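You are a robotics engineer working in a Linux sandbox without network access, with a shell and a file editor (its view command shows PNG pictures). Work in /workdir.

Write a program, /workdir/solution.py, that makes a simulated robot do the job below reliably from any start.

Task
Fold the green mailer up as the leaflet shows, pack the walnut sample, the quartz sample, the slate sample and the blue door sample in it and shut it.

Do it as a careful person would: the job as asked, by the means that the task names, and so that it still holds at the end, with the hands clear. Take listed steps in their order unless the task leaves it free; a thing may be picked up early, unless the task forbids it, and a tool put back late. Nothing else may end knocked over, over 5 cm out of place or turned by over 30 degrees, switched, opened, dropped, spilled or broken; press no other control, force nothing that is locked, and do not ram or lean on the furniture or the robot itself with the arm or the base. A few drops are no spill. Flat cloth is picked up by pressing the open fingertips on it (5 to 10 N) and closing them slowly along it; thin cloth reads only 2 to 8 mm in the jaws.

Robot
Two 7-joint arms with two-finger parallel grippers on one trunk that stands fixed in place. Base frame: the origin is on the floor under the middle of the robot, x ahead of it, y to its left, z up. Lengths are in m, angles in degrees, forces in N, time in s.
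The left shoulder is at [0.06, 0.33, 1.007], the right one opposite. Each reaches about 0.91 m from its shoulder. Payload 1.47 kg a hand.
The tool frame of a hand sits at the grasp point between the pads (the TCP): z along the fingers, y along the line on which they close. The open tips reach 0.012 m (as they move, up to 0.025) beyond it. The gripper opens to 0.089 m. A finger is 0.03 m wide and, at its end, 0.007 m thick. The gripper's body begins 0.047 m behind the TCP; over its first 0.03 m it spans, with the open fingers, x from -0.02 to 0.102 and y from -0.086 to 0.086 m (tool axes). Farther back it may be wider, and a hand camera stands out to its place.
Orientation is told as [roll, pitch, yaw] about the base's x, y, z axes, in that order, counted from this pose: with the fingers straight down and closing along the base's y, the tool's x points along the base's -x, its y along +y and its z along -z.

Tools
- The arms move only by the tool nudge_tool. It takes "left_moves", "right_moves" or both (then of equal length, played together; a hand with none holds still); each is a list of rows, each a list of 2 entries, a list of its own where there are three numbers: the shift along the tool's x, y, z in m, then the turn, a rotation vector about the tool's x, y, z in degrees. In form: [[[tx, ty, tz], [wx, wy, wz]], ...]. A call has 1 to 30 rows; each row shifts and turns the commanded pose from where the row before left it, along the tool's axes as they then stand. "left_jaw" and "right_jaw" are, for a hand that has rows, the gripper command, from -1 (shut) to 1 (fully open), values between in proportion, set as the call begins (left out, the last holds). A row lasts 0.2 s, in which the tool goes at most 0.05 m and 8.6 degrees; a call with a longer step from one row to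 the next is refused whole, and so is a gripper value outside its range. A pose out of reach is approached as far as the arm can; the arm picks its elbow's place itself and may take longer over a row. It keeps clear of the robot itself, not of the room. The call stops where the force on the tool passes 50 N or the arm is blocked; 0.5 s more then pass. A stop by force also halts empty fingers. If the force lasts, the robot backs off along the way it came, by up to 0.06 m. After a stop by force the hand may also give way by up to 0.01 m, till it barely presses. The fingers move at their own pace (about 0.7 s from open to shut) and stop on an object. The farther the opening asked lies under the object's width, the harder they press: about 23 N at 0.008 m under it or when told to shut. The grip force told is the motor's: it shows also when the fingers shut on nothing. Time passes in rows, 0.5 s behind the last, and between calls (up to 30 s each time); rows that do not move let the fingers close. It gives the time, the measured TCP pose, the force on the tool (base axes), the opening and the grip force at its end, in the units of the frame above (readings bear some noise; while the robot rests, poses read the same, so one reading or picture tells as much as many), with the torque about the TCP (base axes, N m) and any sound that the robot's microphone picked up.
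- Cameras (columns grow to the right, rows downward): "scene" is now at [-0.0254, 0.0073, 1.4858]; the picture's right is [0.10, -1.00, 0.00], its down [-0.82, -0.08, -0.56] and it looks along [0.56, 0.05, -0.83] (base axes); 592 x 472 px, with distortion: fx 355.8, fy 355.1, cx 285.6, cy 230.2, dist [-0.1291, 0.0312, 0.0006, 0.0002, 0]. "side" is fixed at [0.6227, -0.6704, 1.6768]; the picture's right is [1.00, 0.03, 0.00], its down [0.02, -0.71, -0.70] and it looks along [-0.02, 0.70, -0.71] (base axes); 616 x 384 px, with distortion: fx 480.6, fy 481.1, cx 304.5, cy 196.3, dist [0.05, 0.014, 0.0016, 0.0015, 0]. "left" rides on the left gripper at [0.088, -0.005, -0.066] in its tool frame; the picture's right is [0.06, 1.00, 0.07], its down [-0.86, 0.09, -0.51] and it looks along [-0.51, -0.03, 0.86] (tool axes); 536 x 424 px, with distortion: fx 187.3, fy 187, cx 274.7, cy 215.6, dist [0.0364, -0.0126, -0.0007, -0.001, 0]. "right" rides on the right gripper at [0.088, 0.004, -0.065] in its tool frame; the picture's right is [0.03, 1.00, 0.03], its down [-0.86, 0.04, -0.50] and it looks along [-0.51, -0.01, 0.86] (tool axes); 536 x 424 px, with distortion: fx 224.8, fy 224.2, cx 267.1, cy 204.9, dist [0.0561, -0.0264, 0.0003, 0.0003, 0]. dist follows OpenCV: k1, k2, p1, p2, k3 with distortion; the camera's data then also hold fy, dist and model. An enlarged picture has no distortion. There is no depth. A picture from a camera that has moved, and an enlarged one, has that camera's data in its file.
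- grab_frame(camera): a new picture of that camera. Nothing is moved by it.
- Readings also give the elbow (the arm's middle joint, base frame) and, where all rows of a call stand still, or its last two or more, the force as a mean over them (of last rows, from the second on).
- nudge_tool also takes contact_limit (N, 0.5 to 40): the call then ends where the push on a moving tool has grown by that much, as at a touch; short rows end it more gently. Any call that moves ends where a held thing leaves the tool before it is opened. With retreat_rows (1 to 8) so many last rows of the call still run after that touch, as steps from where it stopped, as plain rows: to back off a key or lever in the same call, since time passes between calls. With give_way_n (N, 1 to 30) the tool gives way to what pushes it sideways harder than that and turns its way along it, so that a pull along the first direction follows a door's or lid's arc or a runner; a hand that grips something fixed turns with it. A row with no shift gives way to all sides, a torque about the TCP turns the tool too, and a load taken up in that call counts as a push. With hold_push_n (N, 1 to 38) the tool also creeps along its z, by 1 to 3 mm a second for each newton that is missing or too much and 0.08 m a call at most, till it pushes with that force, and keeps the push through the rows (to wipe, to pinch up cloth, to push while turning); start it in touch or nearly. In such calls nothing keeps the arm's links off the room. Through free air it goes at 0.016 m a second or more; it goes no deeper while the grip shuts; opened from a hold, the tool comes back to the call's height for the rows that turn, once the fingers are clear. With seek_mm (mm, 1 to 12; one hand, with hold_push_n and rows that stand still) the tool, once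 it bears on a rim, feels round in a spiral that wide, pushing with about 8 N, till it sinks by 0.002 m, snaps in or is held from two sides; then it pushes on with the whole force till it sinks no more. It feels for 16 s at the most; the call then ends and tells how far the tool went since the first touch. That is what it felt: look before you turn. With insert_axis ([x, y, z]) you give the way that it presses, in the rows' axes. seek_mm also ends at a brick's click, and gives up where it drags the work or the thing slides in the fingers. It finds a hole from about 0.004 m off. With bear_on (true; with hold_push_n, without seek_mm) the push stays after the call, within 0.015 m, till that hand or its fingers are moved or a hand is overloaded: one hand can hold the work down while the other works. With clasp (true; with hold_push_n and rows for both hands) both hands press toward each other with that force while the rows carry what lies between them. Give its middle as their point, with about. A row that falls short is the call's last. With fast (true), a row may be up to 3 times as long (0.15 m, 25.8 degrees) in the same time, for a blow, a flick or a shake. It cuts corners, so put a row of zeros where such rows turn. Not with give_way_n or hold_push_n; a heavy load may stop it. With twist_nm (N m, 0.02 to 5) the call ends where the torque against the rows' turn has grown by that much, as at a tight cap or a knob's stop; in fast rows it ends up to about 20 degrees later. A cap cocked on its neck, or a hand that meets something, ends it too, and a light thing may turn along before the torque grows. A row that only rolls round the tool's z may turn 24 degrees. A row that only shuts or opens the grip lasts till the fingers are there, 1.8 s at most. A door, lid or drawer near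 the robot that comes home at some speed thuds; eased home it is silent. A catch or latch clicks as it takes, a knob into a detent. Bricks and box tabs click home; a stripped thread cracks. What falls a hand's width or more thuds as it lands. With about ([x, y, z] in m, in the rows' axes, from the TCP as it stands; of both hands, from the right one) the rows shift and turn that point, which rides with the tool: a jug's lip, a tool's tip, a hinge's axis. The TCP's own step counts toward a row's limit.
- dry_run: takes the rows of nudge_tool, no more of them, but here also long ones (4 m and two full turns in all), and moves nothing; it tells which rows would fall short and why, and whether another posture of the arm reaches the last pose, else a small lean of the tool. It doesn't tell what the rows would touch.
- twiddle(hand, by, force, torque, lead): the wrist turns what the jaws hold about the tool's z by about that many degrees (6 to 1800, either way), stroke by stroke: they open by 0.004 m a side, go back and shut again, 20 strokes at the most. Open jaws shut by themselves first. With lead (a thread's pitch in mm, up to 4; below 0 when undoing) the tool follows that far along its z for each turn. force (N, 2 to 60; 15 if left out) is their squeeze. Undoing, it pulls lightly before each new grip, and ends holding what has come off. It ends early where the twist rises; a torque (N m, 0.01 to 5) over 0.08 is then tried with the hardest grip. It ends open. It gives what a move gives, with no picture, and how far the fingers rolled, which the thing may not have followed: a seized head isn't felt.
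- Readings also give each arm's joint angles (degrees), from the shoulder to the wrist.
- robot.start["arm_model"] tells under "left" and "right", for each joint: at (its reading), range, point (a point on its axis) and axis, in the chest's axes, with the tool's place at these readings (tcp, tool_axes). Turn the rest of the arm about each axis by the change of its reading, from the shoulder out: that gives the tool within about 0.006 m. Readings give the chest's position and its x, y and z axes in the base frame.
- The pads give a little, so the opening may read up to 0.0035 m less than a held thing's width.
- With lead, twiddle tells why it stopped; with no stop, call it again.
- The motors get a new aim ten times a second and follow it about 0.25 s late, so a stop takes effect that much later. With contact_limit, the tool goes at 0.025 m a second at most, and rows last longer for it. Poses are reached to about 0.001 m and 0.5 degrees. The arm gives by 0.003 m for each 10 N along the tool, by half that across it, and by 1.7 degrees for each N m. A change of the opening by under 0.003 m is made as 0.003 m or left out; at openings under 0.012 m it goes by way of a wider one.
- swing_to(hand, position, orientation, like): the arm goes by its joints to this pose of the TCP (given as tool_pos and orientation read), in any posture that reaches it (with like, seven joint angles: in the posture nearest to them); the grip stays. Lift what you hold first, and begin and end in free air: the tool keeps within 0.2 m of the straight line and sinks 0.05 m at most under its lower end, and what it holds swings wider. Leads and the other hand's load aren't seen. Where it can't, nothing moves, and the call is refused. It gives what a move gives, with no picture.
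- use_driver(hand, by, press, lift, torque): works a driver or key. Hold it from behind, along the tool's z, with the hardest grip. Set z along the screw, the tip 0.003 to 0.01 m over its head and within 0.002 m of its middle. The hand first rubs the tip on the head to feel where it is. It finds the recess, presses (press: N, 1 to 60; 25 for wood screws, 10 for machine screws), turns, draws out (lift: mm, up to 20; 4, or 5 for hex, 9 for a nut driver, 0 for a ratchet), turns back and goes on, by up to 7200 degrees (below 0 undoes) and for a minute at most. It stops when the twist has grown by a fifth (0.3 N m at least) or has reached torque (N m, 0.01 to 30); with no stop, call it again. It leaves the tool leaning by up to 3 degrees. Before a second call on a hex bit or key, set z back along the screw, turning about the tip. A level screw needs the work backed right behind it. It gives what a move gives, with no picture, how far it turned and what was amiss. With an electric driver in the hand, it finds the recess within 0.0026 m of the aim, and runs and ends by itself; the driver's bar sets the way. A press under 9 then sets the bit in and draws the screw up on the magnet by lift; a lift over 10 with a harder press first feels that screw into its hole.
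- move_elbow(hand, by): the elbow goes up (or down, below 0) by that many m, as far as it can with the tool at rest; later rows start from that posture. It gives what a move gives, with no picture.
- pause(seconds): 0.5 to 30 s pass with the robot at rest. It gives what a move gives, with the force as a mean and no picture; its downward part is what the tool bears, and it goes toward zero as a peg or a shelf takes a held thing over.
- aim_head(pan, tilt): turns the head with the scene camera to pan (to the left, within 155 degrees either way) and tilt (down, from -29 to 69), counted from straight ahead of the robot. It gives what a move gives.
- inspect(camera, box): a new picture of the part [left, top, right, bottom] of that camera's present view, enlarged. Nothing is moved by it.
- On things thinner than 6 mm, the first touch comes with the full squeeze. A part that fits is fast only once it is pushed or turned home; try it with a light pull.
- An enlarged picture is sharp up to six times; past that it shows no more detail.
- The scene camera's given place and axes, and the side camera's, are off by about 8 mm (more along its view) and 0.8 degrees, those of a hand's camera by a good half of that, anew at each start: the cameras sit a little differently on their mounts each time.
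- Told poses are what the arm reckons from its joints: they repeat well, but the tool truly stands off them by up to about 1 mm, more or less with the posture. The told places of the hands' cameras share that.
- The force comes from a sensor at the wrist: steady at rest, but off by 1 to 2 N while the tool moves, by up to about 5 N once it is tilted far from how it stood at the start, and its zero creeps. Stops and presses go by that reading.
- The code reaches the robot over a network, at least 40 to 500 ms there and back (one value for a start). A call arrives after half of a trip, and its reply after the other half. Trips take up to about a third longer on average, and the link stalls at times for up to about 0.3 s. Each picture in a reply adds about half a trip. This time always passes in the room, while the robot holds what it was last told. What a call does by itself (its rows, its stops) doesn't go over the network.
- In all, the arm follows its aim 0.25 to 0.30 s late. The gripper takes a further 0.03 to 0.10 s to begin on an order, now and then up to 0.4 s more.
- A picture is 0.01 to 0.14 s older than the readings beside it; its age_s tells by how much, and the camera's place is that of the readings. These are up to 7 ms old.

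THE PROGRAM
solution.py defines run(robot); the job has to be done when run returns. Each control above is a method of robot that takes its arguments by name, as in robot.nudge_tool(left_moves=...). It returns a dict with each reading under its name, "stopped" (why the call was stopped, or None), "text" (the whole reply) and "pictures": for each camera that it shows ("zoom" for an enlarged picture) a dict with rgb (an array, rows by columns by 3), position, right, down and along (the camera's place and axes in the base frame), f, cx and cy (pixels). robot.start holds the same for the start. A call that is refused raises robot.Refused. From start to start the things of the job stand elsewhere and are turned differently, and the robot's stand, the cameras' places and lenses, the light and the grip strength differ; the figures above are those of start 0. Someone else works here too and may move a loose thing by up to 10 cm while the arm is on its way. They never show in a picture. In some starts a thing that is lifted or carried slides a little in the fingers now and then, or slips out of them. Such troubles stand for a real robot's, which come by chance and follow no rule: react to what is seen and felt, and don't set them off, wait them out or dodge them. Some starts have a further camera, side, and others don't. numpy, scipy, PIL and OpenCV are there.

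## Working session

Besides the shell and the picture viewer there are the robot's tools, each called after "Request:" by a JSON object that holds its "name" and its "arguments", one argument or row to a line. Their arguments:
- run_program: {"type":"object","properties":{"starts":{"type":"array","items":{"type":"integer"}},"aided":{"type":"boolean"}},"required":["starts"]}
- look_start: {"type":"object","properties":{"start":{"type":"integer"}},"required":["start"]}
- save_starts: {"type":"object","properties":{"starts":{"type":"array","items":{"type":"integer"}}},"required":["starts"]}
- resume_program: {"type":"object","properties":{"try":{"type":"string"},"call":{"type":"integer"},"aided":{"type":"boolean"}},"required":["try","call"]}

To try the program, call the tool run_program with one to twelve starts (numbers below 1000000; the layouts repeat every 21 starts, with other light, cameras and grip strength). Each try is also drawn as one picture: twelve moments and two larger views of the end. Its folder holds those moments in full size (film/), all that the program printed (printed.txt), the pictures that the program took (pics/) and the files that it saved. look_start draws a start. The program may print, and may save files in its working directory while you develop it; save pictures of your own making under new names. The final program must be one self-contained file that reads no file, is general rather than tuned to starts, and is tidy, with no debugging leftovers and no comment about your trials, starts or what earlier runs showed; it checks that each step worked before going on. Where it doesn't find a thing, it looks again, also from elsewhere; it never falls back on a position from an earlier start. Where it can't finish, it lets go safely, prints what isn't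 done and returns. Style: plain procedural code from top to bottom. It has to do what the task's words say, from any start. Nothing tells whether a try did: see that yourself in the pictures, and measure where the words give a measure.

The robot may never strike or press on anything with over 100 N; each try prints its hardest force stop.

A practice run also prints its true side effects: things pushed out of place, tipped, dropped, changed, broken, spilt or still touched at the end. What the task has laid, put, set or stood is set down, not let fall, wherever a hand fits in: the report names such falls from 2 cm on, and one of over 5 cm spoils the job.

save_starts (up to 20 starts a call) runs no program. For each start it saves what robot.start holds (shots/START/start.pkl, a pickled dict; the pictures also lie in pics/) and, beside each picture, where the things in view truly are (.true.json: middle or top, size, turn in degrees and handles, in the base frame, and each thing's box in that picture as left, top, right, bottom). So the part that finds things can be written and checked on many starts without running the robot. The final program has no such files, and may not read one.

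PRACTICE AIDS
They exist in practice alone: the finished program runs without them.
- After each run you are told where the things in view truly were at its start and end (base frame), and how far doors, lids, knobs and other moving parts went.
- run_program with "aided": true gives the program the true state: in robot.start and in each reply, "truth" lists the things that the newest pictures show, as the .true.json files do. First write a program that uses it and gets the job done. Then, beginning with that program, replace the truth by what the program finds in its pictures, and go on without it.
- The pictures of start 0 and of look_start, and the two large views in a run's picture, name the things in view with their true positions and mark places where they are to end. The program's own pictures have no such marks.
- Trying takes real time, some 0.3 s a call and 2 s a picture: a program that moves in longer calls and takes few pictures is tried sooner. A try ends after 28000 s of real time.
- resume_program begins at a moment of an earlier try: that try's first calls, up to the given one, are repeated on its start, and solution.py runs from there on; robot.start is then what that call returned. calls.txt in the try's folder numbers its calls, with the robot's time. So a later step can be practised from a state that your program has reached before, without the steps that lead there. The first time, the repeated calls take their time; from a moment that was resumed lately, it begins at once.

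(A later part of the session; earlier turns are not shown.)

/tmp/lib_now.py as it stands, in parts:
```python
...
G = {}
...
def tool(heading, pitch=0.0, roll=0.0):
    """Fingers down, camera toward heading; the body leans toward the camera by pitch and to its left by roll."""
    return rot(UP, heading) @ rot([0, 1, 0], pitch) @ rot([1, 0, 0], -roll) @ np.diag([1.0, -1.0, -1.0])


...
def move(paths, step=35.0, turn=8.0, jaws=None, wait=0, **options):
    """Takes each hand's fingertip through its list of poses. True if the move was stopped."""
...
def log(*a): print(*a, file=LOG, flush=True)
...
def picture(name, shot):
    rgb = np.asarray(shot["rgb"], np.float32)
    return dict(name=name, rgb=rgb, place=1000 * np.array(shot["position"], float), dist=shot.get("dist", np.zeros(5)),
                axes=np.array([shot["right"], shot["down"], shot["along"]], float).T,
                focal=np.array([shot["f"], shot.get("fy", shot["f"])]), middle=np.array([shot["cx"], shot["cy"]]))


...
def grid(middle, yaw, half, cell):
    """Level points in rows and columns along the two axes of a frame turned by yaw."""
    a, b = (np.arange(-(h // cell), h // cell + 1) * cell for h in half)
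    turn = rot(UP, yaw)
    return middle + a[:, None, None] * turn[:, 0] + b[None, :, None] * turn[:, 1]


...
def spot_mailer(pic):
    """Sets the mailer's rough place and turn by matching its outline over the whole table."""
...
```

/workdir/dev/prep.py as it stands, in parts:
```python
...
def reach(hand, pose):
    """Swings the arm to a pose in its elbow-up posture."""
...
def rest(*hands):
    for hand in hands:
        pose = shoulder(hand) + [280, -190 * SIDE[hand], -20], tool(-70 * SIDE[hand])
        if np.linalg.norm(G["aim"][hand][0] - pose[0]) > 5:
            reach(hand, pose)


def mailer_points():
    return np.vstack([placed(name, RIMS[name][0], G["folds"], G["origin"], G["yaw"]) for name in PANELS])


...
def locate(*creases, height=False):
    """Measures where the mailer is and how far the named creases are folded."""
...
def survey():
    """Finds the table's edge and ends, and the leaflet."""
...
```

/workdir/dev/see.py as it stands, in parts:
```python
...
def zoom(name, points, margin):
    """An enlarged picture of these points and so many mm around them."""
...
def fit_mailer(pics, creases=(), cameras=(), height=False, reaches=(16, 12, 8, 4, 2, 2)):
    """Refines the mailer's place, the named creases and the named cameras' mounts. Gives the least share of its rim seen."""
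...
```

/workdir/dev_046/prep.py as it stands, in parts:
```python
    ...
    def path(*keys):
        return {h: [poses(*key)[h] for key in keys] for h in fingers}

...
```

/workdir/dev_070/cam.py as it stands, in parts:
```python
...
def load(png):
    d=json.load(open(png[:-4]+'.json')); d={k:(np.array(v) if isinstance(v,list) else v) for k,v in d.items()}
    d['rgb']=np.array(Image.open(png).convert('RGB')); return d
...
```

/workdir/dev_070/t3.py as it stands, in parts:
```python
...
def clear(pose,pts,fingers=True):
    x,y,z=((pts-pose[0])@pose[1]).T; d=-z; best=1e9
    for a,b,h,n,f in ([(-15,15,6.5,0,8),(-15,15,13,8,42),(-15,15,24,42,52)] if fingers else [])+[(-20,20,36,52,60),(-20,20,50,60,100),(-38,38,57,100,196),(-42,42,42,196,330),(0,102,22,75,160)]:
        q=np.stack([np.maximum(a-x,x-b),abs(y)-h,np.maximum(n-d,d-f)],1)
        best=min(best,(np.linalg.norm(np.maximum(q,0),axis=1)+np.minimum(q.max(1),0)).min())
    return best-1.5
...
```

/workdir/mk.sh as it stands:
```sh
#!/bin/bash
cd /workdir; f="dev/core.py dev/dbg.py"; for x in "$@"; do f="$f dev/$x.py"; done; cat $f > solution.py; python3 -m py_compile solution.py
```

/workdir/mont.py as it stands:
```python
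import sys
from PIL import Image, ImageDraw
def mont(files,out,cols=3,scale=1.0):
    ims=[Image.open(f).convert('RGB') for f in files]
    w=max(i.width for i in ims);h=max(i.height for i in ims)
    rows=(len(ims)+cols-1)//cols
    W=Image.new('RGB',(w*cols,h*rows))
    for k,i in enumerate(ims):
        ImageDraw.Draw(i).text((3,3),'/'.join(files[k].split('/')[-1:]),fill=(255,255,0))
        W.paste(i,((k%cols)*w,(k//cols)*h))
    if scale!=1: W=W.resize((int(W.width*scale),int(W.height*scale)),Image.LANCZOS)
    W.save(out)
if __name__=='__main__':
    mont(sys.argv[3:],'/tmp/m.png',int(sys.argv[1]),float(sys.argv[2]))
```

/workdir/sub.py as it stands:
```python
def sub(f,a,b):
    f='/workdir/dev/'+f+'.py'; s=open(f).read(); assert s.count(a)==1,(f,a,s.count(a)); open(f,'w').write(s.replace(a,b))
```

```bash
cd /workdir && for r in 073 074; do echo $r; cut -c1-175 runs/${r}_start309/log.txt; done
```

```text
073
#1 now l -0.8,-6.8,106.0 e 0.0,0.0,0.0 F -3.9,-4.8,17.2 w50.4 r 288.1,-31.4,150.1 e 0.0,0.0,0.0 F 0.2,-0.6,-0.2 Lwg=90 lid=19 Rwg=91 T=110 |0.0,-0.3,0.0,-0.1
#9 off l -484.8,-191.4,238.9 e -0.1,0.1,0.4 F -0.1,-0.3,0.7 w68.9 r 555.4,-173.5,238.9 e 0.3,-0.2,0.4 F 0.1,-0.4,0.0 |0.0,0.0,0.0,0.0
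#10 locate 0.95 531,25,748 -91.6 lid:11 |-7.0,-8.3,0.0,0.6
#11 table edge 369 12.5 ends -536,764 leaf 0.21 508,156 18
#12 locate 0.95 523,32,748 -91.7 lid:11 |-0.0,0.0,0.0,0.7
== shut the lid 12 985.8
#15 lid l -0.1,23.9,161.5 e -0.1,0.5,0.2 F -0.2,-0.3,1.6 w44.8 Lwg=90 lid=9 Rwg=91 T=73 |0.3,-0.3,0.0,0.2
#16 lid l 0.1,23.3,150.8 e 0.1,0.3,0.6 F -0.6,-0.5,2.3 w44.8 Lwg=90 lid=10 Rwg=91 T=88 |0.3,-0.3,0.0,0.2
#17 lid l 0.1,24.0,145.5 e 0.1,-0.4,0.8 F -0.5,-1.2,2.8 w45.1 Lwg=90 lid=10 Rwg=91 T=97 |0.3,-0.3,0.0,0.2
#18 lid l 0.3,14.9,135.5 e 0.3,-0.3,1.0 F 1.1,-0.7,3.1 w44.8 Lwg=90 lid=16 Rwg=91 T=101 |0.3,-0.3,0.0,0.2
#19 lid l -0.3,6.0,124.3 e -0.3,0.4,1.1 F 0.2,-0.5,3.4 w44.8 Lwg=90 lid=21 Rwg=91 T=106 |0.3,-0.3,0.0,0.2
#20 lid l 0.3,1.2,116.5 e 0.3,2.1,3.2 F -0.4,0.8,6.1 w46.5 Lwg=90 lid=25 Rwg=91 T=109 |0.3,-0.3,0.0,0.2
#21 lid l 0.1,-4.4,108.6 e 0.1,1.4,4.0 F 0.4,1.4,6.0 w46.5 Lwg=90 lid=32 Rwg=91 T=110 |0.3,-0.3,0.0,0.2
#22 lid l 0.3,-8.4,99.6 e 0.3,1.4,3.0 F 0.1,-0.4,6.4 w46.5 Lwg=90 lid=40 Rwg=91 T=114 |0.3,-0.3,0.0,0.2
#23 lid l 0.4,-12.6,90.7 e 0.4,1.3,1.9 F -0.2,0.1,4.1 w46.5 Lwg=90 lid=47 Rwg=91 T=115 |0.3,0.1,0.0,0.2
#24 lid l 0.1,-15.4,84.6 e 0.1,1.3,1.3 F 0.8,1.3,3.7 w46.5 Lwg=90 lid=53 Rwg=91 T=114 |0.3,0.4,0.0,0.2
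#25 lid l -0.4,-20.4,78.7 e -0.4,0.5,0.6 F -0.5,-0.3,3.9 w46.5 Lwg=90 lid=59 Rwg=91 T=111 |-0.0,-0.6,0.0,0.5
#26 lid l -0.1,-21.4,75.5 e -0.1,-0.5,2.2 F -1.2,-2.7,6.4 w46.5 Lwg=90 lid=64 Rwg=91 T=106 |0.3,1.4,0.0,-0.0
   [27 nudge_tool] stopped in row 1 (left hand): the held thing left the tool; the commanded pose is now the measured one
#28 lid l 0.3,-22.8,70.1 e 0.3,0.6,1.3 F -1.0,-1.2,4.2 w45.1 Lwg=90 lid=73 Rwg=91 T=102 |0.6,1.7,0.0,-0.0
#29 lid l 0.3,-24.5,66.0 e 0.3,0.5,1.4 F -0.9,-0.5,4.1 w44.8 Lwg=90 lid=81 Rwg=91 T=98 |0.6,2.1,0.0,-0.0
#30 lid l 0.5,-25.2,61.8 e 0.5,0.4,0.9 F -0.7,-0.3,4.0 w44.8 Lwg=90 lid=87 Rwg=91 T=92 |0.6,2.4,0.0,-0.0
#31 lid l 0.2,-24.4,60.0 e 0.2,1.2,2.0 F -1.1,-0.6,4.2 w44.8 Lwg=90 lid=89 Rwg=91 T=90 |0.6,2.4,0.0,-0.0
#34 home l 0.5,-37.6,56.3 e 0.5,0.4,1.3 F -1.1,-1.3,4.2 Lwg=90 lid=92 Rwg=91 T=88 |0.6,2.4,0.0,-0.0
#38 check l -209.6,-0.5,99.2 e 0.4,-0.5,-0.8 F -0.3,-0.2,0.1 w88.9 Lwg=90 lid=92 Rwg=91 T=88 |0.5,2.4,0.0,0.2
#39 locate 0.91 525,32,748 -91.9 lid:42 Lwg=90 lid=92 Rwg=91 T=88 |0.2,0.6,0.0,0.4
#41 locate 1.00 525,32,748 -91.9 lid:48 Lwg=90 lid=92 Rwg=91 T=88 |0.2,0.6,0.0,0.4
== shut the lid 41 1031.3
#42 check l -210.0,-0.4,99.2 e 0.0,-0.4,-0.8 F -0.3,-0.4,0.2 w88.9 Lwg=90 lid=92 Rwg=91 T=88 |0.2,0.6,0.0,0.4
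#43 locate 0.91 525,32,748 -91.9 lid:42 Lwg=90 lid=92 Rwg=91 T=88 |0.2,0.6,0.0,0.4
#44 locate 1.00 525,32,748 -91.9 lid:45 Lwg=90 lid=92 Rwg=91 T=88 |0.2,0.6,0.0,0.4
#47 lid l -0.8,-27.0,116.5 e -0.8,-0.7,0.1 F -0.8,0.3,0.4 w45.1 Lwg=90 lid=92 Rwg=91 T=88 |0.3,0.6,0.0,0.4
#48 lid l 0.4,-20.6,109.2 e 0.4,-0.3,0.4 F -0.3,-0.2,0.4 w45.1 Lwg=90 lid=92 Rwg=91 T=88 |0.3,0.6,0.0,0.4
#49 lid l 0.2,-16.1,104.9 e 0.2,0.1,0.1 F -0.1,-0.0,0.7 w45.1 Lwg=90 lid=92 Rwg=91 T=88 |0.3,0.6,0.0,0.4
#50 lid l 0.2,-14.5,102.5 e 0.2,-0.6,-0.3 F -0.0,0.1,0.6 w45.1 Lwg=90 lid=92 Rwg=91 T=88 |0.3,0.6,0.0,0.4
#51 lid l 0.4,-12.4,101.3 e 0.4,0.0,-0.4 F -0.4,0.1,0.4 w45.1 Lwg=90 lid=92 Rwg=91 T=88 |0.3,0.6,0.0,0.4
#52 lid l 0.4,-11.9,100.6 e 0.4,-0.9,0.0 F -0.2,-0.0,0.4 w45.1 Lwg=90 lid=92 Rwg=91 T=88 |0.3,0.6,0.0,0.4
#53 lid l 0.3,-9.8,99.2 e 0.3,-0.3,-0.2 F -0.2,-0.1,0.2 w45.1 Lwg=90 lid=92 Rwg=91 T=88 |0.3,0.6,0.0,0.4
#54 lid l 0.6,-10.4,96.8 e 0.6,-0.6,0.2 F -0.2,0.3,0.6 w45.1 Lwg=90 lid=92 Rwg=91 T=88 |0.3,0.6,0.0,0.4
#55 lid l 0.5,-14.6,88.2 e 0.5,-0.8,-0.6 F 0.2,0.1,0.4 w45.1 Lwg=90 lid=92 Rwg=91 T=88 |0.3,0.6,0.0,0.4
#56 lid l 0.1,-17.1,83.0 e 0.1,-0.3,-0.3 F -0.2,0.3,0.6 w45.1 Lwg=90 lid=92 Rwg=91 T=88 |0.3,0.6,0.0,0.4
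#57 lid l -0.1,-20.9,77.7 e -0.1,0.0,-0.4 F -0.2,-0.2,1.0 w45.1 Lwg=90 lid=92 Rwg=91 T=88 |0.3,0.6,0.0,0.4
#58 lid l 0.8,-21.2,73.5 e 0.8,-0.3,0.3 F -0.3,-0.1,0.8 w45.1 Lwg=90 lid=92 Rwg=91 T=88 |0.3,0.6,0.0,0.4
#59 lid l 0.9,-23.9,68.9 e 0.9,-0.5,0.1 F -0.4,-0.2,0.9 w45.1 Lwg=90 lid=92 Rwg=91 T=88 |0.3,0.6,0.0,0.4
#60 lid l 0.8,-25.3,64.6 e 0.8,-0.3,0.0 F 0.1,-0.1,0.9 w45.1 Lwg=90 lid=92 Rwg=91 T=88 |0.3,0.6,0.0,0.4
#61 lid l 0.1,-25.9,61.4 e 0.1,-0.3,0.5 F -0.4,-0.0,0.5 w45.1 Lwg=90 lid=92 Rwg=91 T=88 |0.3,0.6,0.0,0.4
#62 lid l 0.1,-26.0,58.4 e 0.1,-0.4,0.4 F -0.6,0.1,1.2 w45.1 Lwg=90 lid=92 Rwg=91 T=88 |0.3,0.6,0.0,0.4
#65 home l 0.6,-38.2,56.4 e 0.0,0.0,0.0 F -0.3,-0.2,1.8 Lwg=90 lid=92 Rwg=91 T=88 |0.3,0.6,0.0,0.4
#69 check l -210.4,-0.4,99.9 e -0.4,-0.4,-0.1 F -0.2,-0.3,0.4 w88.9 Lwg=90 lid=92 Rwg=91 T=88 |0.2,0.6,0.0,0.4
#70 locate 0.91 525,32,748 -91.9 lid:42 Lwg=90 lid=92 Rwg=91 T=88 |0.2,0.6,0.0,0.4
#71 locate 1.00 525,32,748 -91.9 lid:45 Lwg=90 lid=92 Rwg=91 T=88 |0.2,0.6,0.0,0.4
== shut the lid 71 1073.1
#72 check l -210.4,-0.4,99.9 e -0.4,-0.4,-0.1 F -0.3,-0.2,0.3 w88.9 Lwg=90 lid=92 Rwg=91 T=88 |0.2,0.6,0.0,0.4
#73 locate 0.91 525,32,748 -91.9 lid:42 Lwg=90 lid=92 Rwg=91 T=88 |0.2,0.6,0.0,0.4
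#74 locate 1.00 525,32,748 -91.9 lid:45 Lwg=90 lid=92 Rwg=91 T=88 |0.2,0.6,0.0,0.4
#77 lid l 0.2,-26.7,115.6 e 0.2,-0.5,-0.8 F 0.1,-0.5,0.4 w44.8 Lwg=90 lid=92 Rwg=91 T=88 |0.3,0.6,0.0,0.4
#78 lid l 0.3,-20.9,108.6 e 0.3,-0.6,-0.2 F -0.3,-0.1,0.8 w44.8 Lwg=90 lid=92 Rwg=91 T=88 |0.3,0.6,0.0,0.4
#79 lid l 0.3,-15.4,104.5 e 0.3,0.8,-0.3 F 0.0,-0.1,0.6 w44.8 Lwg=90 lid=92 Rwg=91 T=88 |0.3,0.6,0.0,0.4
#80 lid l 0.3,-14.7,102.0 e 0.3,-0.8,-0.8 F -0.2,-0.2,0.9 w44.8 Lwg=90 lid=92 Rwg=91 T=88 |0.3,0.6,0.0,0.4
#81 lid l 0.5,-11.9,101.8 e 0.5,0.6,0.1 F -0.1,-0.1,0.6 w44.8 Lwg=90 lid=92 Rwg=91 T=88 |0.3,0.6,0.0,0.4
#82 lid l -0.4,-11.2,99.7 e -0.4,-0.3,-0.9 F -0.1,-0.4,0.5 w44.8 Lwg=90 lid=92 Rwg=91 T=88 |0.3,0.6,0.0,0.4
#83 lid l -0.2,-9.5,98.7 e -0.2,-0.0,-0.7 F -0.2,-0.2,0.6 w44.8 Lwg=90 lid=92 Rwg=91 T=88 |0.3,0.6,0.0,0.4
#84 lid l -0.3,-9.7,96.7 e -0.3,0.1,0.1 F -0.1,-0.4,0.6 w44.8 Lwg=90 lid=92 Rwg=91 T=88 |0.3,0.6,0.0,0.4
#85 lid l 0.2,-13.9,88.6 e 0.2,-0.0,-0.2 F -0.3,-0.3,0.9 w44.8 Lwg=90 lid=92 Rwg=91 T=88 |0.3,0.6,0.0,0.4
#86 lid l 0.2,-16.4,82.4 e 0.2,0.3,-0.9 F -0.4,-0.1,0.8 w44.8 Lwg=90 lid=92 Rwg=91 T=88 |0.3,0.6,0.0,0.4
#87 lid l -0.2,-20.6,77.3 e -0.2,0.3,-0.7 F -0.3,-0.2,0.8 w44.8 Lwg=90 lid=92 Rwg=91 T=88 |0.3,0.6,0.0,0.4
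#88 lid l 0.8,-21.3,72.8 e 0.8,-0.4,-0.4 F -0.1,-0.3,0.6 w44.8 Lwg=90 lid=92 Rwg=91 T=88 |0.3,0.6,0.0,0.4
#89 lid l 0.7,-23.3,68.1 e 0.7,0.2,-0.7 F -0.2,-0.3,0.8 w44.8 Lwg=90 lid=92 Rwg=91 T=88 |0.3,0.6,0.0,0.4
#90 lid l -0.3,-25.2,63.8 e -0.3,-0.2,-0.8 F -0.7,0.4,0.3 w44.8 Lwg=90 lid=92 Rwg=91 T=88 |0.3,0.6,0.0,0.4
#91 lid l 0.6,-26.1,60.5 e 0.6,-0.4,-0.4 F 0.1,-0.3,0.6 w44.8 Lwg=90 lid=92 Rwg=91 T=88 |0.3,0.6,0.0,0.4
#92 lid l -0.2,-25.4,58.1 e -0.2,0.2,0.1 F -0.5,-0.3,2.2 w44.8 Lwg=90 lid=92 Rwg=91 T=88 |0.3,0.6,0.0,0.4
#95 home l -0.0,-38.3,56.2 e -0.0,-0.3,1.2 F -1.7,-1.5,4.9 Lwg=90 lid=92 Rwg=91 T=88 |0.3,0.6,0.0,0.4
#99 check l -209.9,-0.9,100.0 e 0.1,-0.9,-0.0 F -0.2,-0.2,0.3 w88.9 Lwg=90 lid=92 Rwg=91 T=88 |0.2,0.6,0.0,0.4
#100 locate 0.91 525,32,748 -91.9 lid:42 Lwg=90 lid=92 Rwg=91 T=88 |0.2,0.6,0.0,0.4
#101 locate 1.00 525,32,748 -91.9 lid:45 Lwg=90 lid=92 Rwg=91 T=88 |0.2,0.6,0.0,0.4
== shut the lid 101 1116.6
#102 check l -209.9,-0.9,99.9 e 0.1,-0.9,-0.1 F -0.1,-0.3,0.3 w88.9 Lwg=90 lid=92 Rwg=91 T=88 |0.2,0.6,0.0,0.4
#103 locate 0.91 525,32,748 -91.9 lid:42 Lwg=90 lid=92 Rwg=91 T=88 |0.1,0.6,0.0,0.4
#104 locate 1.00 525,32,748 -91.9 lid:45 Lwg=90 lid=92 Rwg=91 T=88 |0.1,0.6,0.0,0.4
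#107 lid l 0.1,-28.0,116.1 e 0.1,-1.7,-0.3 F 0.0,-0.3,0.5 w45.1 Lwg=90 lid=92 Rwg=91 T=88 |0.2,0.6,0.0,0.4
#108 lid l 1.0,-21.5,109.2 e 1.0,-1.2,0.4 F -0.2,-0.4,0.6 w45.1 Lwg=90 lid=92 Rwg=91 T=88 |0.2,0.6,0.0,0.4
#109 lid l 1.0,-16.7,104.5 e 1.0,-0.5,-0.3 F -0.1,-0.4,0.7 w45.1 Lwg=90 lid=92 Rwg=91 T=88 |0.2,0.6,0.0,0.4
#110 lid l 0.1,-15.2,102.1 e 0.1,-1.3,-0.7 F -0.1,-0.2,0.7 w45.1 Lwg=90 lid=92 Rwg=91 T=88 |0.2,0.6,0.0,0.4
#111 lid l 0.2,-13.2,101.5 e 0.2,-0.7,-0.2 F -0.4,-0.3,0.7 w45.1 Lwg=90 lid=92 Rwg=91 T=88 |0.2,0.6,0.0,0.4
#112 lid l 0.9,-12.3,99.9 e 0.9,-1.3,-0.7 F 0.0,-0.3,0.4 w45.1 Lwg=90 lid=92 Rwg=91 T=88 |0.2,0.6,0.0,0.4
#113 lid l 0.6,-10.4,98.5 e 0.6,-0.9,-0.9 F -0.3,-0.5,0.9 w45.1 Lwg=90 lid=92 Rwg=91 T=88 |0.2,0.6,0.0,0.4
#114 lid l 0.5,-11.0,96.5 e 0.5,-1.2,-0.1 F -0.4,-0.4,0.5 w45.1 Lwg=90 lid=92 Rwg=91 T=88 |0.2,0.6,0.0,0.4
#115 lid l 0.8,-14.4,88.0 e 0.8,-0.6,-0.8 F -0.3,-0.2,0.6 w45.1 Lwg=90 lid=92 Rwg=91 T=88 |0.2,0.6,0.0,0.4
#116 lid l 0.2,-17.2,82.7 e 0.2,-0.5,-0.6 F -0.8,-0.3,0.8 w45.1 Lwg=90 lid=92 Rwg=91 T=88 |0.2,0.6,0.0,0.4
#117 lid l 0.2,-21.2,77.3 e 0.2,-0.2,-0.8 F -0.4,-0.1,1.0 w45.1 Lwg=90 lid=92 Rwg=91 T=88 |0.2,0.6,0.0,0.4
#118 lid l 0.9,-21.4,73.0 e 0.9,-0.5,-0.3 F -0.5,-0.2,0.7 w45.1 Lwg=90 lid=92 Rwg=91 T=88 |0.2,0.6,0.0,0.4
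#119 lid l 0.8,-23.9,68.5 e 0.8,-0.4,-0.3 F -0.3,-0.2,0.7 w45.1 Lwg=90 lid=92 Rwg=91 T=88 |0.2,0.6,0.0,0.4
#120 lid l 1.1,-26.2,63.7 e 1.1,-1.1,-0.9 F -0.5,-0.2,0.4 w45.1 Lwg=90 lid=92 Rwg=91 T=88 |0.2,0.6,0.0,0.4
#121 lid l -0.1,-26.2,59.8 e -0.1,-0.6,-1.1 F -0.3,-0.4,0.7 w45.1 Lwg=90 lid=92 Rwg=91 T=88 |0.2,0.6,0.0,0.4
#122 lid l 0.5,-25.8,58.0 e 0.5,-0.2,-0.0 F -0.6,-1.1,2.9 w45.1 Lwg=90 lid=92 Rwg=91 T=88 |0.2,0.6,0.0,0.4
#125 home l 0.6,-39.3,56.2 e 0.6,-1.3,1.2 F -1.6,-1.8,5.0 Lwg=90 lid=92 Rwg=91 T=88 |0.2,0.6,0.0,0.4
#129 check l -209.6,-1.5,100.0 e 0.4,-1.5,-0.0 F -0.3,-0.6,0.5 w88.9 Lwg=90 lid=92 Rwg=91 T=88 |0.1,0.6,0.0,0.4
#130 locate 0.91 525,32,748 -91.9 lid:42 Lwg=90 lid=92 Rwg=91 T=88 |0.1,0.6,0.0,0.4
#131 locate 1.00 525,32,748 -91.9 lid:45 Lwg=90 lid=92 Rwg=91 T=88 |0.1,0.6,0.0,0.4
== shut the lid 131 1159.5
#132 check l -209.6,-1.5,100.0 e 0.4,-1.5,-0.0 F -0.4,-0.5,0.4 w88.9 Lwg=90 lid=92 Rwg=91 T=88 |0.1,0.6,0.0,0.4
#133 locate 0.91 525,32,748 -91.9 lid:42 Lwg=90 lid=92 Rwg=91 T=88 |0.1,0.6,0.0,0.4
#134 locate 1.00 525,32,748 -91.9 lid:45 Lwg=90 lid=92 Rwg=91 T=88 |0.1,0.6,0.0,0.4
#137 lid l 0.7,-27.9,115.2 e 0.7,-1.7,-1.2 F 0.0,-0.2,0.4 w44.8 Lwg=90 lid=92 Rwg=91 T=88 |0.2,0.6,0.0,0.4
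#138 lid l 0.8,-21.5,108.3 e 0.8,-1.2,-0.5 F -0.6,-0.4,0.6 w44.8 Lwg=90 lid=92 Rwg=91 T=88 |0.2,0.6,0.0,0.4
#139 lid l 1.5,-17.3,104.3 e 1.5,-1.1,-0.5 F -0.2,0.1,0.7 w44.8 Lwg=90 lid=92 Rwg=91 T=88 |0.2,0.6,0.0,0.4
#140 lid l 1.1,-15.6,101.7 e 1.1,-1.7,-1.1 F -0.2,-0.2,0.6 w44.8 Lwg=90 lid=92 Rwg=91 T=88 |0.2,0.6,0.0,0.4
#141 lid l 0.6,-13.3,100.9 e 0.6,-0.8,-0.8 F 0.0,-0.3,0.5 w44.8 Lwg=90 lid=92 Rwg=91 T=88 |0.2,0.6,0.0,0.4
#142 lid l 1.0,-12.7,99.5 e 1.0,-1.7,-1.1 F -0.3,-0.2,0.7 w44.8 Lwg=90 lid=92 Rwg=91 T=88 |0.2,0.6,0.0,0.4
#143 lid l 0.8,-10.8,98.6 e 0.8,-1.3,-0.8 F -0.4,-0.3,0.4 w44.8 Lwg=90 lid=92 Rwg=91 T=88 |0.2,0.6,0.0,0.4
#144 lid l 0.6,-11.3,95.6 e 0.6,-1.5,-1.0 F -0.6,-0.2,0.5 w44.8 Lwg=90 lid=92 Rwg=91 T=88 |0.2,0.6,0.0,0.4
#145 lid l 0.3,-14.7,88.3 e 0.3,-0.9,-0.5 F -0.4,-0.1,0.6 w44.8 Lwg=90 lid=92 Rwg=91 T=88 |0.2,0.6,0.0,0.4
#146 lid l 0.9,-17.9,82.6 e 0.9,-1.1,-0.7 F -0.3,-0.1,0.7 w44.8 Lwg=90 lid=92 Rwg=91 T=88 |0.2,0.6,0.0,0.4
#147 lid l 0.5,-22.8,77.5 e 0.5,-1.9,-0.5 F 0.3,-0.8,1.2 w44.8 Lwg=90 lid=92 Rwg=91 T=88 |0.2,0.6,0.0,0.4
#148 lid l 1.3,-22.2,73.0 e 1.3,-1.3,-0.2 F -0.3,0.1,0.6 w44.8 Lwg=90 lid=92 Rwg=91 T=88 |0.2,0.6,0.0,0.4
#149 lid l 0.9,-24.8,68.2 e 0.9,-1.4,-0.6 F -0.5,-0.0,0.7 w44.8 Lwg=90 lid=92 Rwg=91 T=88 |0.2,0.6,0.0,0.4
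#150 lid l 1.1,-25.6,64.3 e 1.1,-0.6,-0.3 F -0.2,-0.4,0.7 w44.8 Lwg=90 lid=92 Rwg=91 T=88 |0.2,0.6,0.0,0.4
#151 lid l 0.8,-27.0,60.4 e 0.8,-1.4,-0.5 F -0.2,-0.1,0.7 w44.8 Lwg=90 lid=92 Rwg=91 T=88 |0.2,0.6,0.0,0.4
#152 lid l 0.6,-26.7,58.0 e 0.6,-1.0,-0.0 F -0.4,-0.2,1.6 w44.8 Lwg=90 lid=92 Rwg=91 T=88 |0.2,0.6,0.0,0.4
#155 home l 0.6,-39.1,55.9 e 0.6,-1.1,0.9 F -1.8,-1.8,5.9 Lwg=90 lid=92 Rwg=91 T=88 |0.2,0.6,0.0,0.4
#159 check l -209.5,-1.4,99.4 e 0.5,-1.4,-0.6 F -0.3,-0.6,0.4 w88.9 Lwg=90 lid=92 Rwg=91 T=88 |0.1,0.6,0.0,0.4
#160 locate 0.91 525,32,748 -91.9 lid:42 Lwg=90 lid=92 Rwg=91 T=88 |0.1,0.6,0.0,0.4
#161 locate 1.00 525,32,748 -91.9 lid:45 Lwg=90 lid=92 Rwg=91 T=88 |0.1,0.6,0.0,0.4
Traceback (most recent call last):
  File "solution.py", line 1700, in run
    work(*STEPS[-1])
    ~~~~^^^^^^^^^^^^
  File "solution.py", line 1649, in work
    raise Unfinished("could not " + what)
<run_path>.Unfinished: could not shut the lid

074
#1 now l -1.8,-23.6,57.6 e 0.0,0.0,0.0 F -1.2,-2.5,4.3 w44.8 r 288.1,-31.1,149.8 e 0.0,0.0,0.0 F 0.0,-0.5,-0.4 Lwg=90 lid=41 Rwg=91 T=90 |0.6,73.7,0.0,-2.0
#9 off l -484.7,-191.3,238.7 e -0.0,0.2,0.2 F -0.1,-0.2,0.5 w62.3 r 555.5,-173.2,238.5 e 0.4,0.1,0.0 F 0.2,-0.6,-0.1 |0.7,74.0,0.0,-2.0
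#10 locate 0.21 532,26,748 -92.9 lid:17 |-6.8,64.3,0.0,-0.1
#12 locate 0.13 974,-790,748 -95.7 lid:92 |-778.2,-456.6,0.0,2.7
#14 locate 0.12 1016,-665,748 -97.8 lid:59 |-631.3,-510.3,0.0,4.8
#16 locate 0.10 713,-633,748 -86.3 lid:53 |-669.1,-73.1,0.0,-6.7
#18 locate 0.09 1077,-675,748 -89.3 lid:87 |-711.0,-470.8,0.0,-3.7
#21 locate 0.12 561,93,748 -93.4 lid:2 |60.3,39.3,0.0,0.4
#23 locate 0.43 657,22,748 -93.3 lid:45 |-4.1,-60.8,0.0,0.3
#25 locate 0.33 559,28,748 -93.3 lid:3 |-4.2,37.4,0.0,0.3
#27 locate 0.49 666,22,748 -93.3 lid:48 |-4.0,-69.2,0.0,0.3
#30 locate 0.14 773,-835,748 -87.3 lid:84 |-872.7,-134.3,0.0,-5.7
#32 locate 0.06 1066,-683,748 -93.8 lid:87 |-680.3,-515.4,0.0,0.8
#34 locate 0.12 728,-649,748 -116.6 lid:92 |-547.9,-421.5,0.0,23.6
#36 locate 0.10 1093,-685,748 -86.0 lid:87 |-747.8,-445.4,0.0,-7.0
Traceback (most recent call last):
  File "solution.py", line 1695, in run
    locate("lid")
    ~~~~~~^^^^^^^
  File "solution.py", line 673, in locate
    raise Unfinished("the mailer can't be made out")
<run_path>.Unfinished: the mailer can't be made out
```

```bash
cd /workdir && python3 - <<'E'
from sub import sub
sub('see','''    """Sets the mailer's rough place and turn by matching its outline over the whole table."""
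    cell, middle = 4, np.array([600, 0, G["origin"][2]])
    points = grid(middle, 0, (600, 900), cell)
''','''    """Sets the mailer's rough place and turn by matching its outline: anywhere while it is flat, later near its last place."""
    cell, middle = 4, np.array([600, 0, G["origin"][2]])
    points = grid(middle, 0, (600, 900), cell)
    near = np.linalg.norm(points - G["origin"], axis=2) < (250 if G["folds"] else np.inf)
''')
sub('see','''        found.append((match.max(), yaw, points.reshape(-1, 3)[match.argmax()]))
''','''        found.append((match[near].max(), yaw, points[near][match[near].argmax()]))
''')
sub('prep','''    expected = dict(G["folds"])
''','''    expected, origin, yaw = dict(G["folds"]), G["origin"], G["yaw"]
''')
sub('prep','''            G["folds"] = dict(guess)
''','''            G.update(folds=dict(guess), origin=origin, yaw=yaw)
''')
E
./mk.sh model see prep fold main && cp solution.py /tmp/lib_now.py && cat > /tmp/t_spot.py <<'E'
import sys,glob,pickle,re,os,json
from PIL import Image
sys.path.insert(0,'/tmp'); os.chdir('/tmp')
from lib_now import *
a=pickle.load(open('/workdir/runs/074_start309/0010_locate.pkl','rb'))
for n in ('481','484','487'):
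  f=f'/workdir/runs/070_start309/pics/{n}_scene'
  shot=json.load(open(f+'.json')); shot['rgb']=np.array(Image.open(f+'.png').convert('RGB'))
  pic=picture('scene',shot)
  for lid in (0,20,45,90):
    G.clear(); G.update(a['G']); G['origin']=np.array([523,32,748.]); G['yaw']=-91; G['folds'].update(lid=lid,tuck=72)
    spot_mailer(pic); print(n,lid,G['origin'],G['yaw'])
E
python3 /tmp/t_spot.py; python3 mont.py 3 0.7 $(ls runs/074_start309/pics/*zoom.png | sed -n '1p;7p;8p')
```

```text
481 0 [584.  24. 748.] -91
481 20 [608.  24. 748.] -91
481 45 [676.  24. 748.] -91
481 90 [676.  24. 748.] -91
484 0 [576.  24. 748.] -91
484 20 [608.  24. 748.] -91
484 45 [676.  24. 748.] -91
484 90 [676.  24. 748.] -91
487 0 [592.  20. 748.] -91
487 20 [608.  20. 748.] -91
487 45 [676.  20. 748.] -91
487 90 [676.  20. 748.] -91
```

View /tmp/m.png

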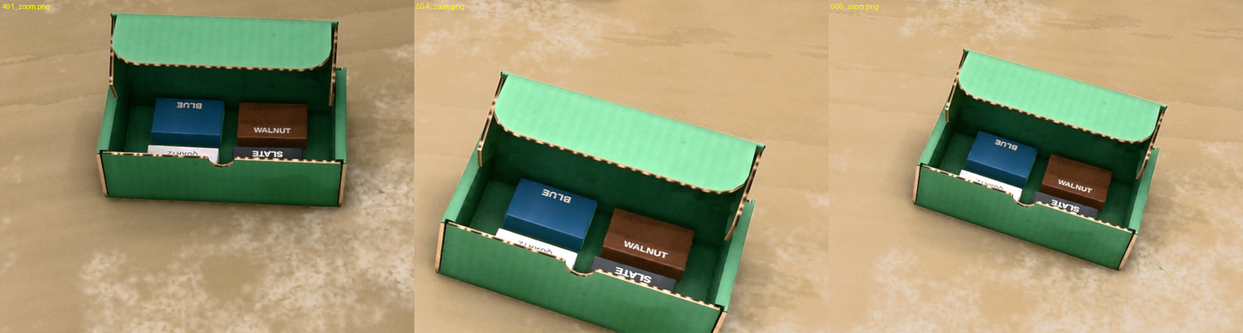

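```bash
cd /workdir && python3 - <<'E'
from sub import sub
sub('prep','for angle in (45, 0, 90)]','for angle in (0, 15, 30, 50, 90)]')
sub('z1','''        survey()
        locate("lid")
''','''        survey()
        locate("lid")
        pics = []
        for heading in (-80, 5, 90):
            reach("left", (G["origin"] + [-80, 40, 290], tool(heading))); move({"left": G["aim"]["left"]}, jaws={"left": 89}, wait=3)
            pics.append(zoom("left", mailer_points(), 30))
        rest("left"); pics.append(zoom("scene", mailer_points(), 40))
        log(fit_mailer(pics, cameras=("left",), reaches=(30, 24, 16, 12, 8, 4, 2, 2, 2)), G["mount"])
''')
E
./mk.sh model see prep fold main z1
```

```text
(no output)
```

Request:
{"name": "resume_program", "arguments": {
  "try": "070_start309",
  "call": 425,
  "aided": true
}}

```text
start 309: the program ran to its end; ended at 1179 s after 124 calls; force stops 0; side effects: none; picture: runs/075_start309/film.png
truly, at the start (base frame, m): green mailer middle [0.539, 0.171, 0.75], turned -92.0 degrees; walnut sample middle [0.72, -0.092, 0.756], turned -120.0 degrees; green mailer inside top [0.543, 0.171, 0.751], turned -92.0 degrees; quartz sample middle [0.576, 0.484, 0.756], turned -173.0 degrees; slate sample middle [0.369, 0.389, 0.756], turned -170.0 degrees; blue door sample middle [0.811, -0.029, 0.756], turned -64.0 degrees; green mailer right inner wall middle [0.532, -0.02, 0.75], turned to -0.0 degrees (shut 90.0, open 0.0); green mailer right wall top middle [0.533, 0.011, 0.75], turned to -0.0 degrees (shut 90.0, open 0.0); green mailer right front ear middle [0.456, 0.056, 0.75], turned to -0.0 degrees (shut 90.0, open 0.0); green mailer right outer wall middle [0.534, 0.043, 0.75], turned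 to -0.0 degrees (shut 90.0, open 0.0); green mailer right back ear middle [0.614, 0.05, 0.75], turned to 0.0 degrees (shut 90.0, open 0.0); green mailer left inner wall middle [0.546, 0.362, 0.75], turned to -0.0 degrees (shut 90.0, open 0.0); green mailer left wall top middle [0.545, 0.33, 0.75], turned to -0.0 degrees (shut 90.0, open 0.0); green mailer front wall middle [0.459, 0.174, 0.75], turned to 0.0 degrees (shut 90.0, open 0.0); green mailer left outer wall middle [0.544, 0.298, 0.75], turned to -0.0 degrees (shut 90.0, open 0.0); green mailer left front ear middle [0.464, 0.291, 0.75], turned to -0.0 degrees (shut 90.0, open 0.0)
truly, at the end (base frame, m): green mailer middle [0.535, 0.034, 0.75], turned -92.0 degrees; green mailer inside top [0.539, 0.034, 0.751], turned -92.0 degrees; quartz sample middle [0.507, 0.07, 0.759], turned 88.0 degrees; slate sample middle [0.504, -0.003, 0.759], turned 88.0 degrees; green mailer left wall top middle [0.538, 0.129, 0.807], turned to 93.3 degrees (shut 90.0, open 0.0); green mailer left lid wing middle [0.536, 0.122, 0.821], turned to 89.6 degrees (shut 90.0, open 0.0); green mailer left outer wall middle [0.539, 0.133, 0.779], turned to 89.5 degrees (shut 90.0, open 0.0); green mailer left front ear middle [0.51, 0.13, 0.777], turned to 89.4 degrees (shut 90.0, open 0.0); green mailer left inner wall middle [0.538, 0.126, 0.779], turned to 85.9 degrees (shut 90.0, open 0.0); green mailer lid middle [0.545, 0.034, 0.837], turned to 52.3 degrees (shut 90.0, open 0.0); green mailer tuck flap middle [0.481, 0.036, 0.86], turned to 52.7 degrees (shut 90.0, open 0.0); green mailer right wall top middle [0.531, -0.061, 0.807], turned to 93.2 degrees (shut 90.0, open 0.0); green mailer right lid wing middle [0.529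, -0.052, 0.821], turned to 90.9 degrees (shut 90.0, open 0.0); green mailer front wall middle [0.484, 0.036, 0.778], turned to 90.7 degrees (shut 90.0, open 0.0); green mailer back wall middle [0.586, 0.032, 0.779], turned to 91.1 degrees (shut 90.0, open 0.0); green mailer right outer wall middle [0.531, -0.064, 0.779], turned to 89.5 degrees (shut 90.0, open 0.0)
truly, parts that move: green mailer right inner wall turns from 90 (shut) to 0 (open) degrees: -0 at the start, -0 to 86.1 on the way, 86.1 at the end; green mailer right wall top turns from 90 (shut) to 0 (open) degrees: -0 at the start, -0 to 93.6 on the way, 93.2 at the end; green mailer right front ear turns from 90 (shut) to 0 (open) degrees: -0 at the start, -0 to 89.5 on the way, 89.5 at the end; green mailer right outer wall turns from 90 (shut) to 0 (open) degrees: -0 at the start, -0 to 89.5 on the way, 89.5 at the end; green mailer right back ear turns from 90 (shut) to 0 (open) degrees: 0 at the start, 0 to 0 on the way, 0 at the end; green mailer left inner wall turns from 90 (shut) to 0 (open) degrees: -0 at the start, -0 to 85.9 on the way, 85.9 at the end; green mailer left wall top turns from 90 (shut) to 0 (open) degrees: -0 at the start, -0 to 93.6 on the way, 93.3 at the end; green mailer front wall turns from 90 (shut) to 0 (open) degrees: 0 at the start, 0 to 91.1 on the way, 90.7 at the end
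```

```bash
cd /workdir && for r in 075; do echo $r; grep -v " lid l " runs/${r}_start309/log.txt | cut -c1-175 | head -50; done; awk '{print $1,$2,$4}' runs/070_start303/calls.txt | awk '{d=$2-p; p=$2; printf "%s:%s%.0f ", $1, substr($3,1,2), d}' | fold -w 220 | head -5; grep -i stop runs/070_start303/calls.txt; cat runs/070_start303/printed.txt; ls runs/070_start303/film
```

```text
075
#1 now l -1.8,-23.6,57.6 e 0.0,0.0,0.0 F -1.2,-2.5,4.3 w44.8 r 288.1,-31.1,149.8 e 0.0,0.0,0.0 F 0.0,-0.5,-0.4 Lwg=90 lid=41 Rwg=91 T=90 |0.6,73.7,0.0,-2.0
#9 off l -484.5,-191.4,238.3 e 0.3,0.1,-0.2 F -0.2,-0.2,0.3 w62.3 r 555.0,-173.3,238.1 e -0.1,0.1,-0.4 F 0.0,-0.7,-0.2 |0.7,74.0,0.0,-2.0
#10 locate 0.21 533,26,748 -92.9 lid:17 |-6.8,63.7,0.0,-0.1
#12 locate 0.95 606,23,748 -93.0 lid:25 |-6.7,-9.7,0.0,0.0
#13 table edge 369 12.5 ends -536,764 leaf 0.20 508,156 18
#14 locate 0.67 597,30,748 -93.2 lid:84 |-0.2,-0.4,0.0,0.2
#16 locate 0.67 597,30,748 -93.2 lid:84 |-0.2,-0.4,0.0,0.2
0.3346613545816733 {'scene': array([-7.2,  7.2, -6. ,  0. ,  0. ,  0. ]), 'left': array([ 1.8,  0.5, -7.5, -0.3, -0.5,  0.5]), 'right': array([0., 0., 0., 0., 0., 0.])}
== shut the lid 28 1018.8
HINDERED <run_path>.Hindered: stopped in row 5 (right hand): the force on the tool changed by as much as was asked; the commanded pose now lies on the row's line, as far along
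#36 locate 0.94 612,63,748 -90.5 lid:13 |-0.9,0.5,0.0,0.5
== shut the lid 36 1036.1
#39 pinch r 29.9,-50.3,35.7 e -0.1,1.1,0.7 F 0.8,-1.0,-0.3 w2.8 lid=9 Rwg=91 T=53 |0.8,0.8,0.0,-0.2
#45 locate 0.75 519,33,748 -90.5 Lwg=90 Rwg=91 |0.3,1.4,0.0,0.2
   [60 nudge_tool] stopped in row 1 (left hand): the held thing left the tool; the commanded pose is now the measured one
#67 home l 0.6,-37.9,65.8 e 0.0,0.0,0.0 F -0.4,-0.5,2.1 Lwg=90 lid=86 Rwg=91 T=52 |-0.1,8.4,0.0,0.0
#71 check l -210.4,-0.2,100.2 e -0.4,-0.2,0.2 F -0.2,-0.4,0.2 w88.9 Lwg=90 lid=51 Rwg=91 T=54 |-0.4,9.1,0.0,-0.3
#72 locate 0.91 527,34,748 -91.0 lid:43 Lwg=90 lid=51 Rwg=91 T=54 |0.2,1.3,0.0,0.2
#73 locate 1.00 527,34,748 -91.0 lid:45 Lwg=90 lid=51 Rwg=91 T=54 |0.3,1.3,0.0,0.2
== shut the lid 73 1092.2
#74 check l -210.5,-0.3,100.1 e -0.5,-0.3,0.1 F -0.2,-0.6,0.3 w88.9 Lwg=90 lid=51 Rwg=91 T=54 |0.2,1.4,0.0,0.2
#75 locate 0.92 527,34,748 -91.0 lid:43 Lwg=90 lid=51 Rwg=91 T=54 |0.0,1.3,0.0,0.2
#76 locate 1.00 527,34,748 -91.0 lid:90 Lwg=90 lid=51 Rwg=91 T=54 |-0.0,1.4,0.0,0.2
#79 home l -0.3,-38.9,65.7 e 0.0,0.0,0.0 F -0.2,-0.7,1.8 Lwg=90 lid=86 Rwg=91 T=52 |0.6,2.3,0.0,-0.1
#83 check l -209.8,0.2,100.5 e 0.2,0.2,0.5 F -0.4,-0.4,0.6 w88.9 Lwg=90 lid=52 Rwg=91 T=53 |0.2,2.4,0.0,0.2
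#84 locate 0.91 528,33,748 -91.2 lid:43 Lwg=90 lid=52 Rwg=91 T=53 |0.1,1.3,0.0,0.2
#85 locate 1.00 528,33,748 -91.2 lid:90 Lwg=90 lid=52 Rwg=91 T=53 |-0.0,1.5,0.0,0.4
== shut the lid 85 1115.0
#86 check l -210.0,0.1,100.5 e 0.0,0.1,0.5 F -0.3,-0.3,0.5 w88.9 Lwg=90 lid=52 Rwg=91 T=53 |-0.0,1.5,0.0,0.4
#87 locate 0.92 528,34,748 -91.2 lid:43 Lwg=90 lid=52 Rwg=91 T=53 |-0.0,1.4,0.0,0.3
#88 locate 1.00 528,34,748 -91.2 lid:90 Lwg=90 lid=52 Rwg=91 T=53 |0.1,1.5,0.0,0.4
#91 home l 0.4,-38.6,65.8 e 0.0,0.0,0.0 F -0.1,-0.6,1.8 Lwg=90 lid=86 Rwg=91 T=52 |0.5,2.7,0.0,0.1
#95 check l -210.0,0.7,101.4 e -0.0,0.7,1.4 F -0.4,-0.6,0.1 w88.9 Lwg=90 lid=52 Rwg=91 T=54 |-0.7,3.3,0.0,-0.4
#96 locate 0.92 530,34,748 -92.0 lid:43 Lwg=90 lid=52 Rwg=91 T=54 |0.2,1.3,0.0,0.2
#97 locate 1.00 530,34,748 -92.0 lid:30 Lwg=90 lid=52 Rwg=91 T=54 |0.1,1.5,0.0,0.4
== shut the lid 97 1139.1
#118 home l 0.4,-37.5,65.0 e 0.0,0.0,0.0 F -0.6,-0.4,1.7 Lwg=90 lid=86 Rwg=91 T=51 |0.2,4.9,0.0,-0.3
#122 check l -210.4,-0.5,100.9 e -0.4,-0.5,0.9 F -0.6,-0.4,0.4 w88.9 Lwg=90 lid=52 Rwg=91 T=53 |-0.0,4.9,0.0,-0.4
#123 locate 0.95 533,35,748 -92.5 lid:94 Lwg=90 lid=52 Rwg=91 T=53 |0.3,1.4,0.0,0.1
#124 locate 1.00 533,35,748 -92.5 lid:42 Lwg=90 lid=52 Rwg=91 T=53 |0.3,1.4,0.0,0.1
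Traceback (most recent call last):
  File "solution.py", line 1707, in run
    work(*STEPS[-1])
    ~~~~^^^^^^^^^^^^
  File "solution.py", line 1650, in work
    raise Unfinished("could not " + what)
<run_path>.Unfinished: could not shut the lid

1:sw3 2:sw5 3:ai2 4:gr0 5:gr1 6:in1 7:nu5 8:nu4 9:nu2 10:sw2 11:nu5 12:gr0 13:in1 14:nu4 15:in0 16:nu4 17:in0 18:sw4 19:gr0 20:in1 21:gr2 22:gr3 23:in4 24:in2 25:in2 26:in2 27:sw3 28:nu1 29:gr0 30:in1 31:nu8 32:nu2 33:nu
2 34:nu4 35:nu2 36:nu1 37:nu2 38:nu2 39:sw3 40:gr0 41:in4 42:in2 43:in2 44:in2 45:sw4 46:nu2 47:in0 48:nu7 49:nu2 50:nu2 51:nu4 52:nu2 53:nu1 54:nu2 55:nu2 56:sw4 57:gr0 58:in4 59:in2 60:in2 61:in2 62:in2 63:sw3 64:sw4 6
5:nu3 66:nu2 67:nu2 68:nu2 69:sw2 70:sw3 71:in0 72:sw6 73:sw3 74:nu2 75:nu2 76:nu2 77:nu2 78:sw4 79:sw3 80:in0 81:gr1 82:in1 83:sw6 84:sw3 85:nu2 86:nu2 87:nu2 88:nu2 89:sw4 90:sw3 91:in0 92:gr1 93:in1 94:sw5 95:sw3 96:n
u2 97:nu2 98:nu7 99:nu3 100:nu2 101:sw3 102:sw2 103:in0 104:nu6 105:in0 106:nu4 107:in0 108:nu4 109:in0 110:sw3 111:nu5 112:in0 113:nu4 114:in0 115:nu4 116:in0 117:sw3 118:gr0 119:in1 120:sw8 121:nu6 122:nu2 123:nu2 124:
nu3 125:nu2 126:nu2 127:nu1 128:nu1 129:nu1 130:nu1 131:nu7 132:nu2 133:nu4 134:nu2 135:nu6 136:sw5 137:in1 138:nu5 139:nu2 140:nu2 141:nu1 142:nu1 143:nu1 144:nu1 145:nu2 146:nu4 147:nu2 148:nu2 149:nu5 150:nu4 151:nu2 
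The mailer is folded, packed and shut.
00_0s.png
01_44s.png
02_95s.png
03_157s.png
04_237s.png
05_373s.png
06_584s.png
07_694s.png
08_823s.png
09_946s.png
10_1048s.png
11_1232s.png
```

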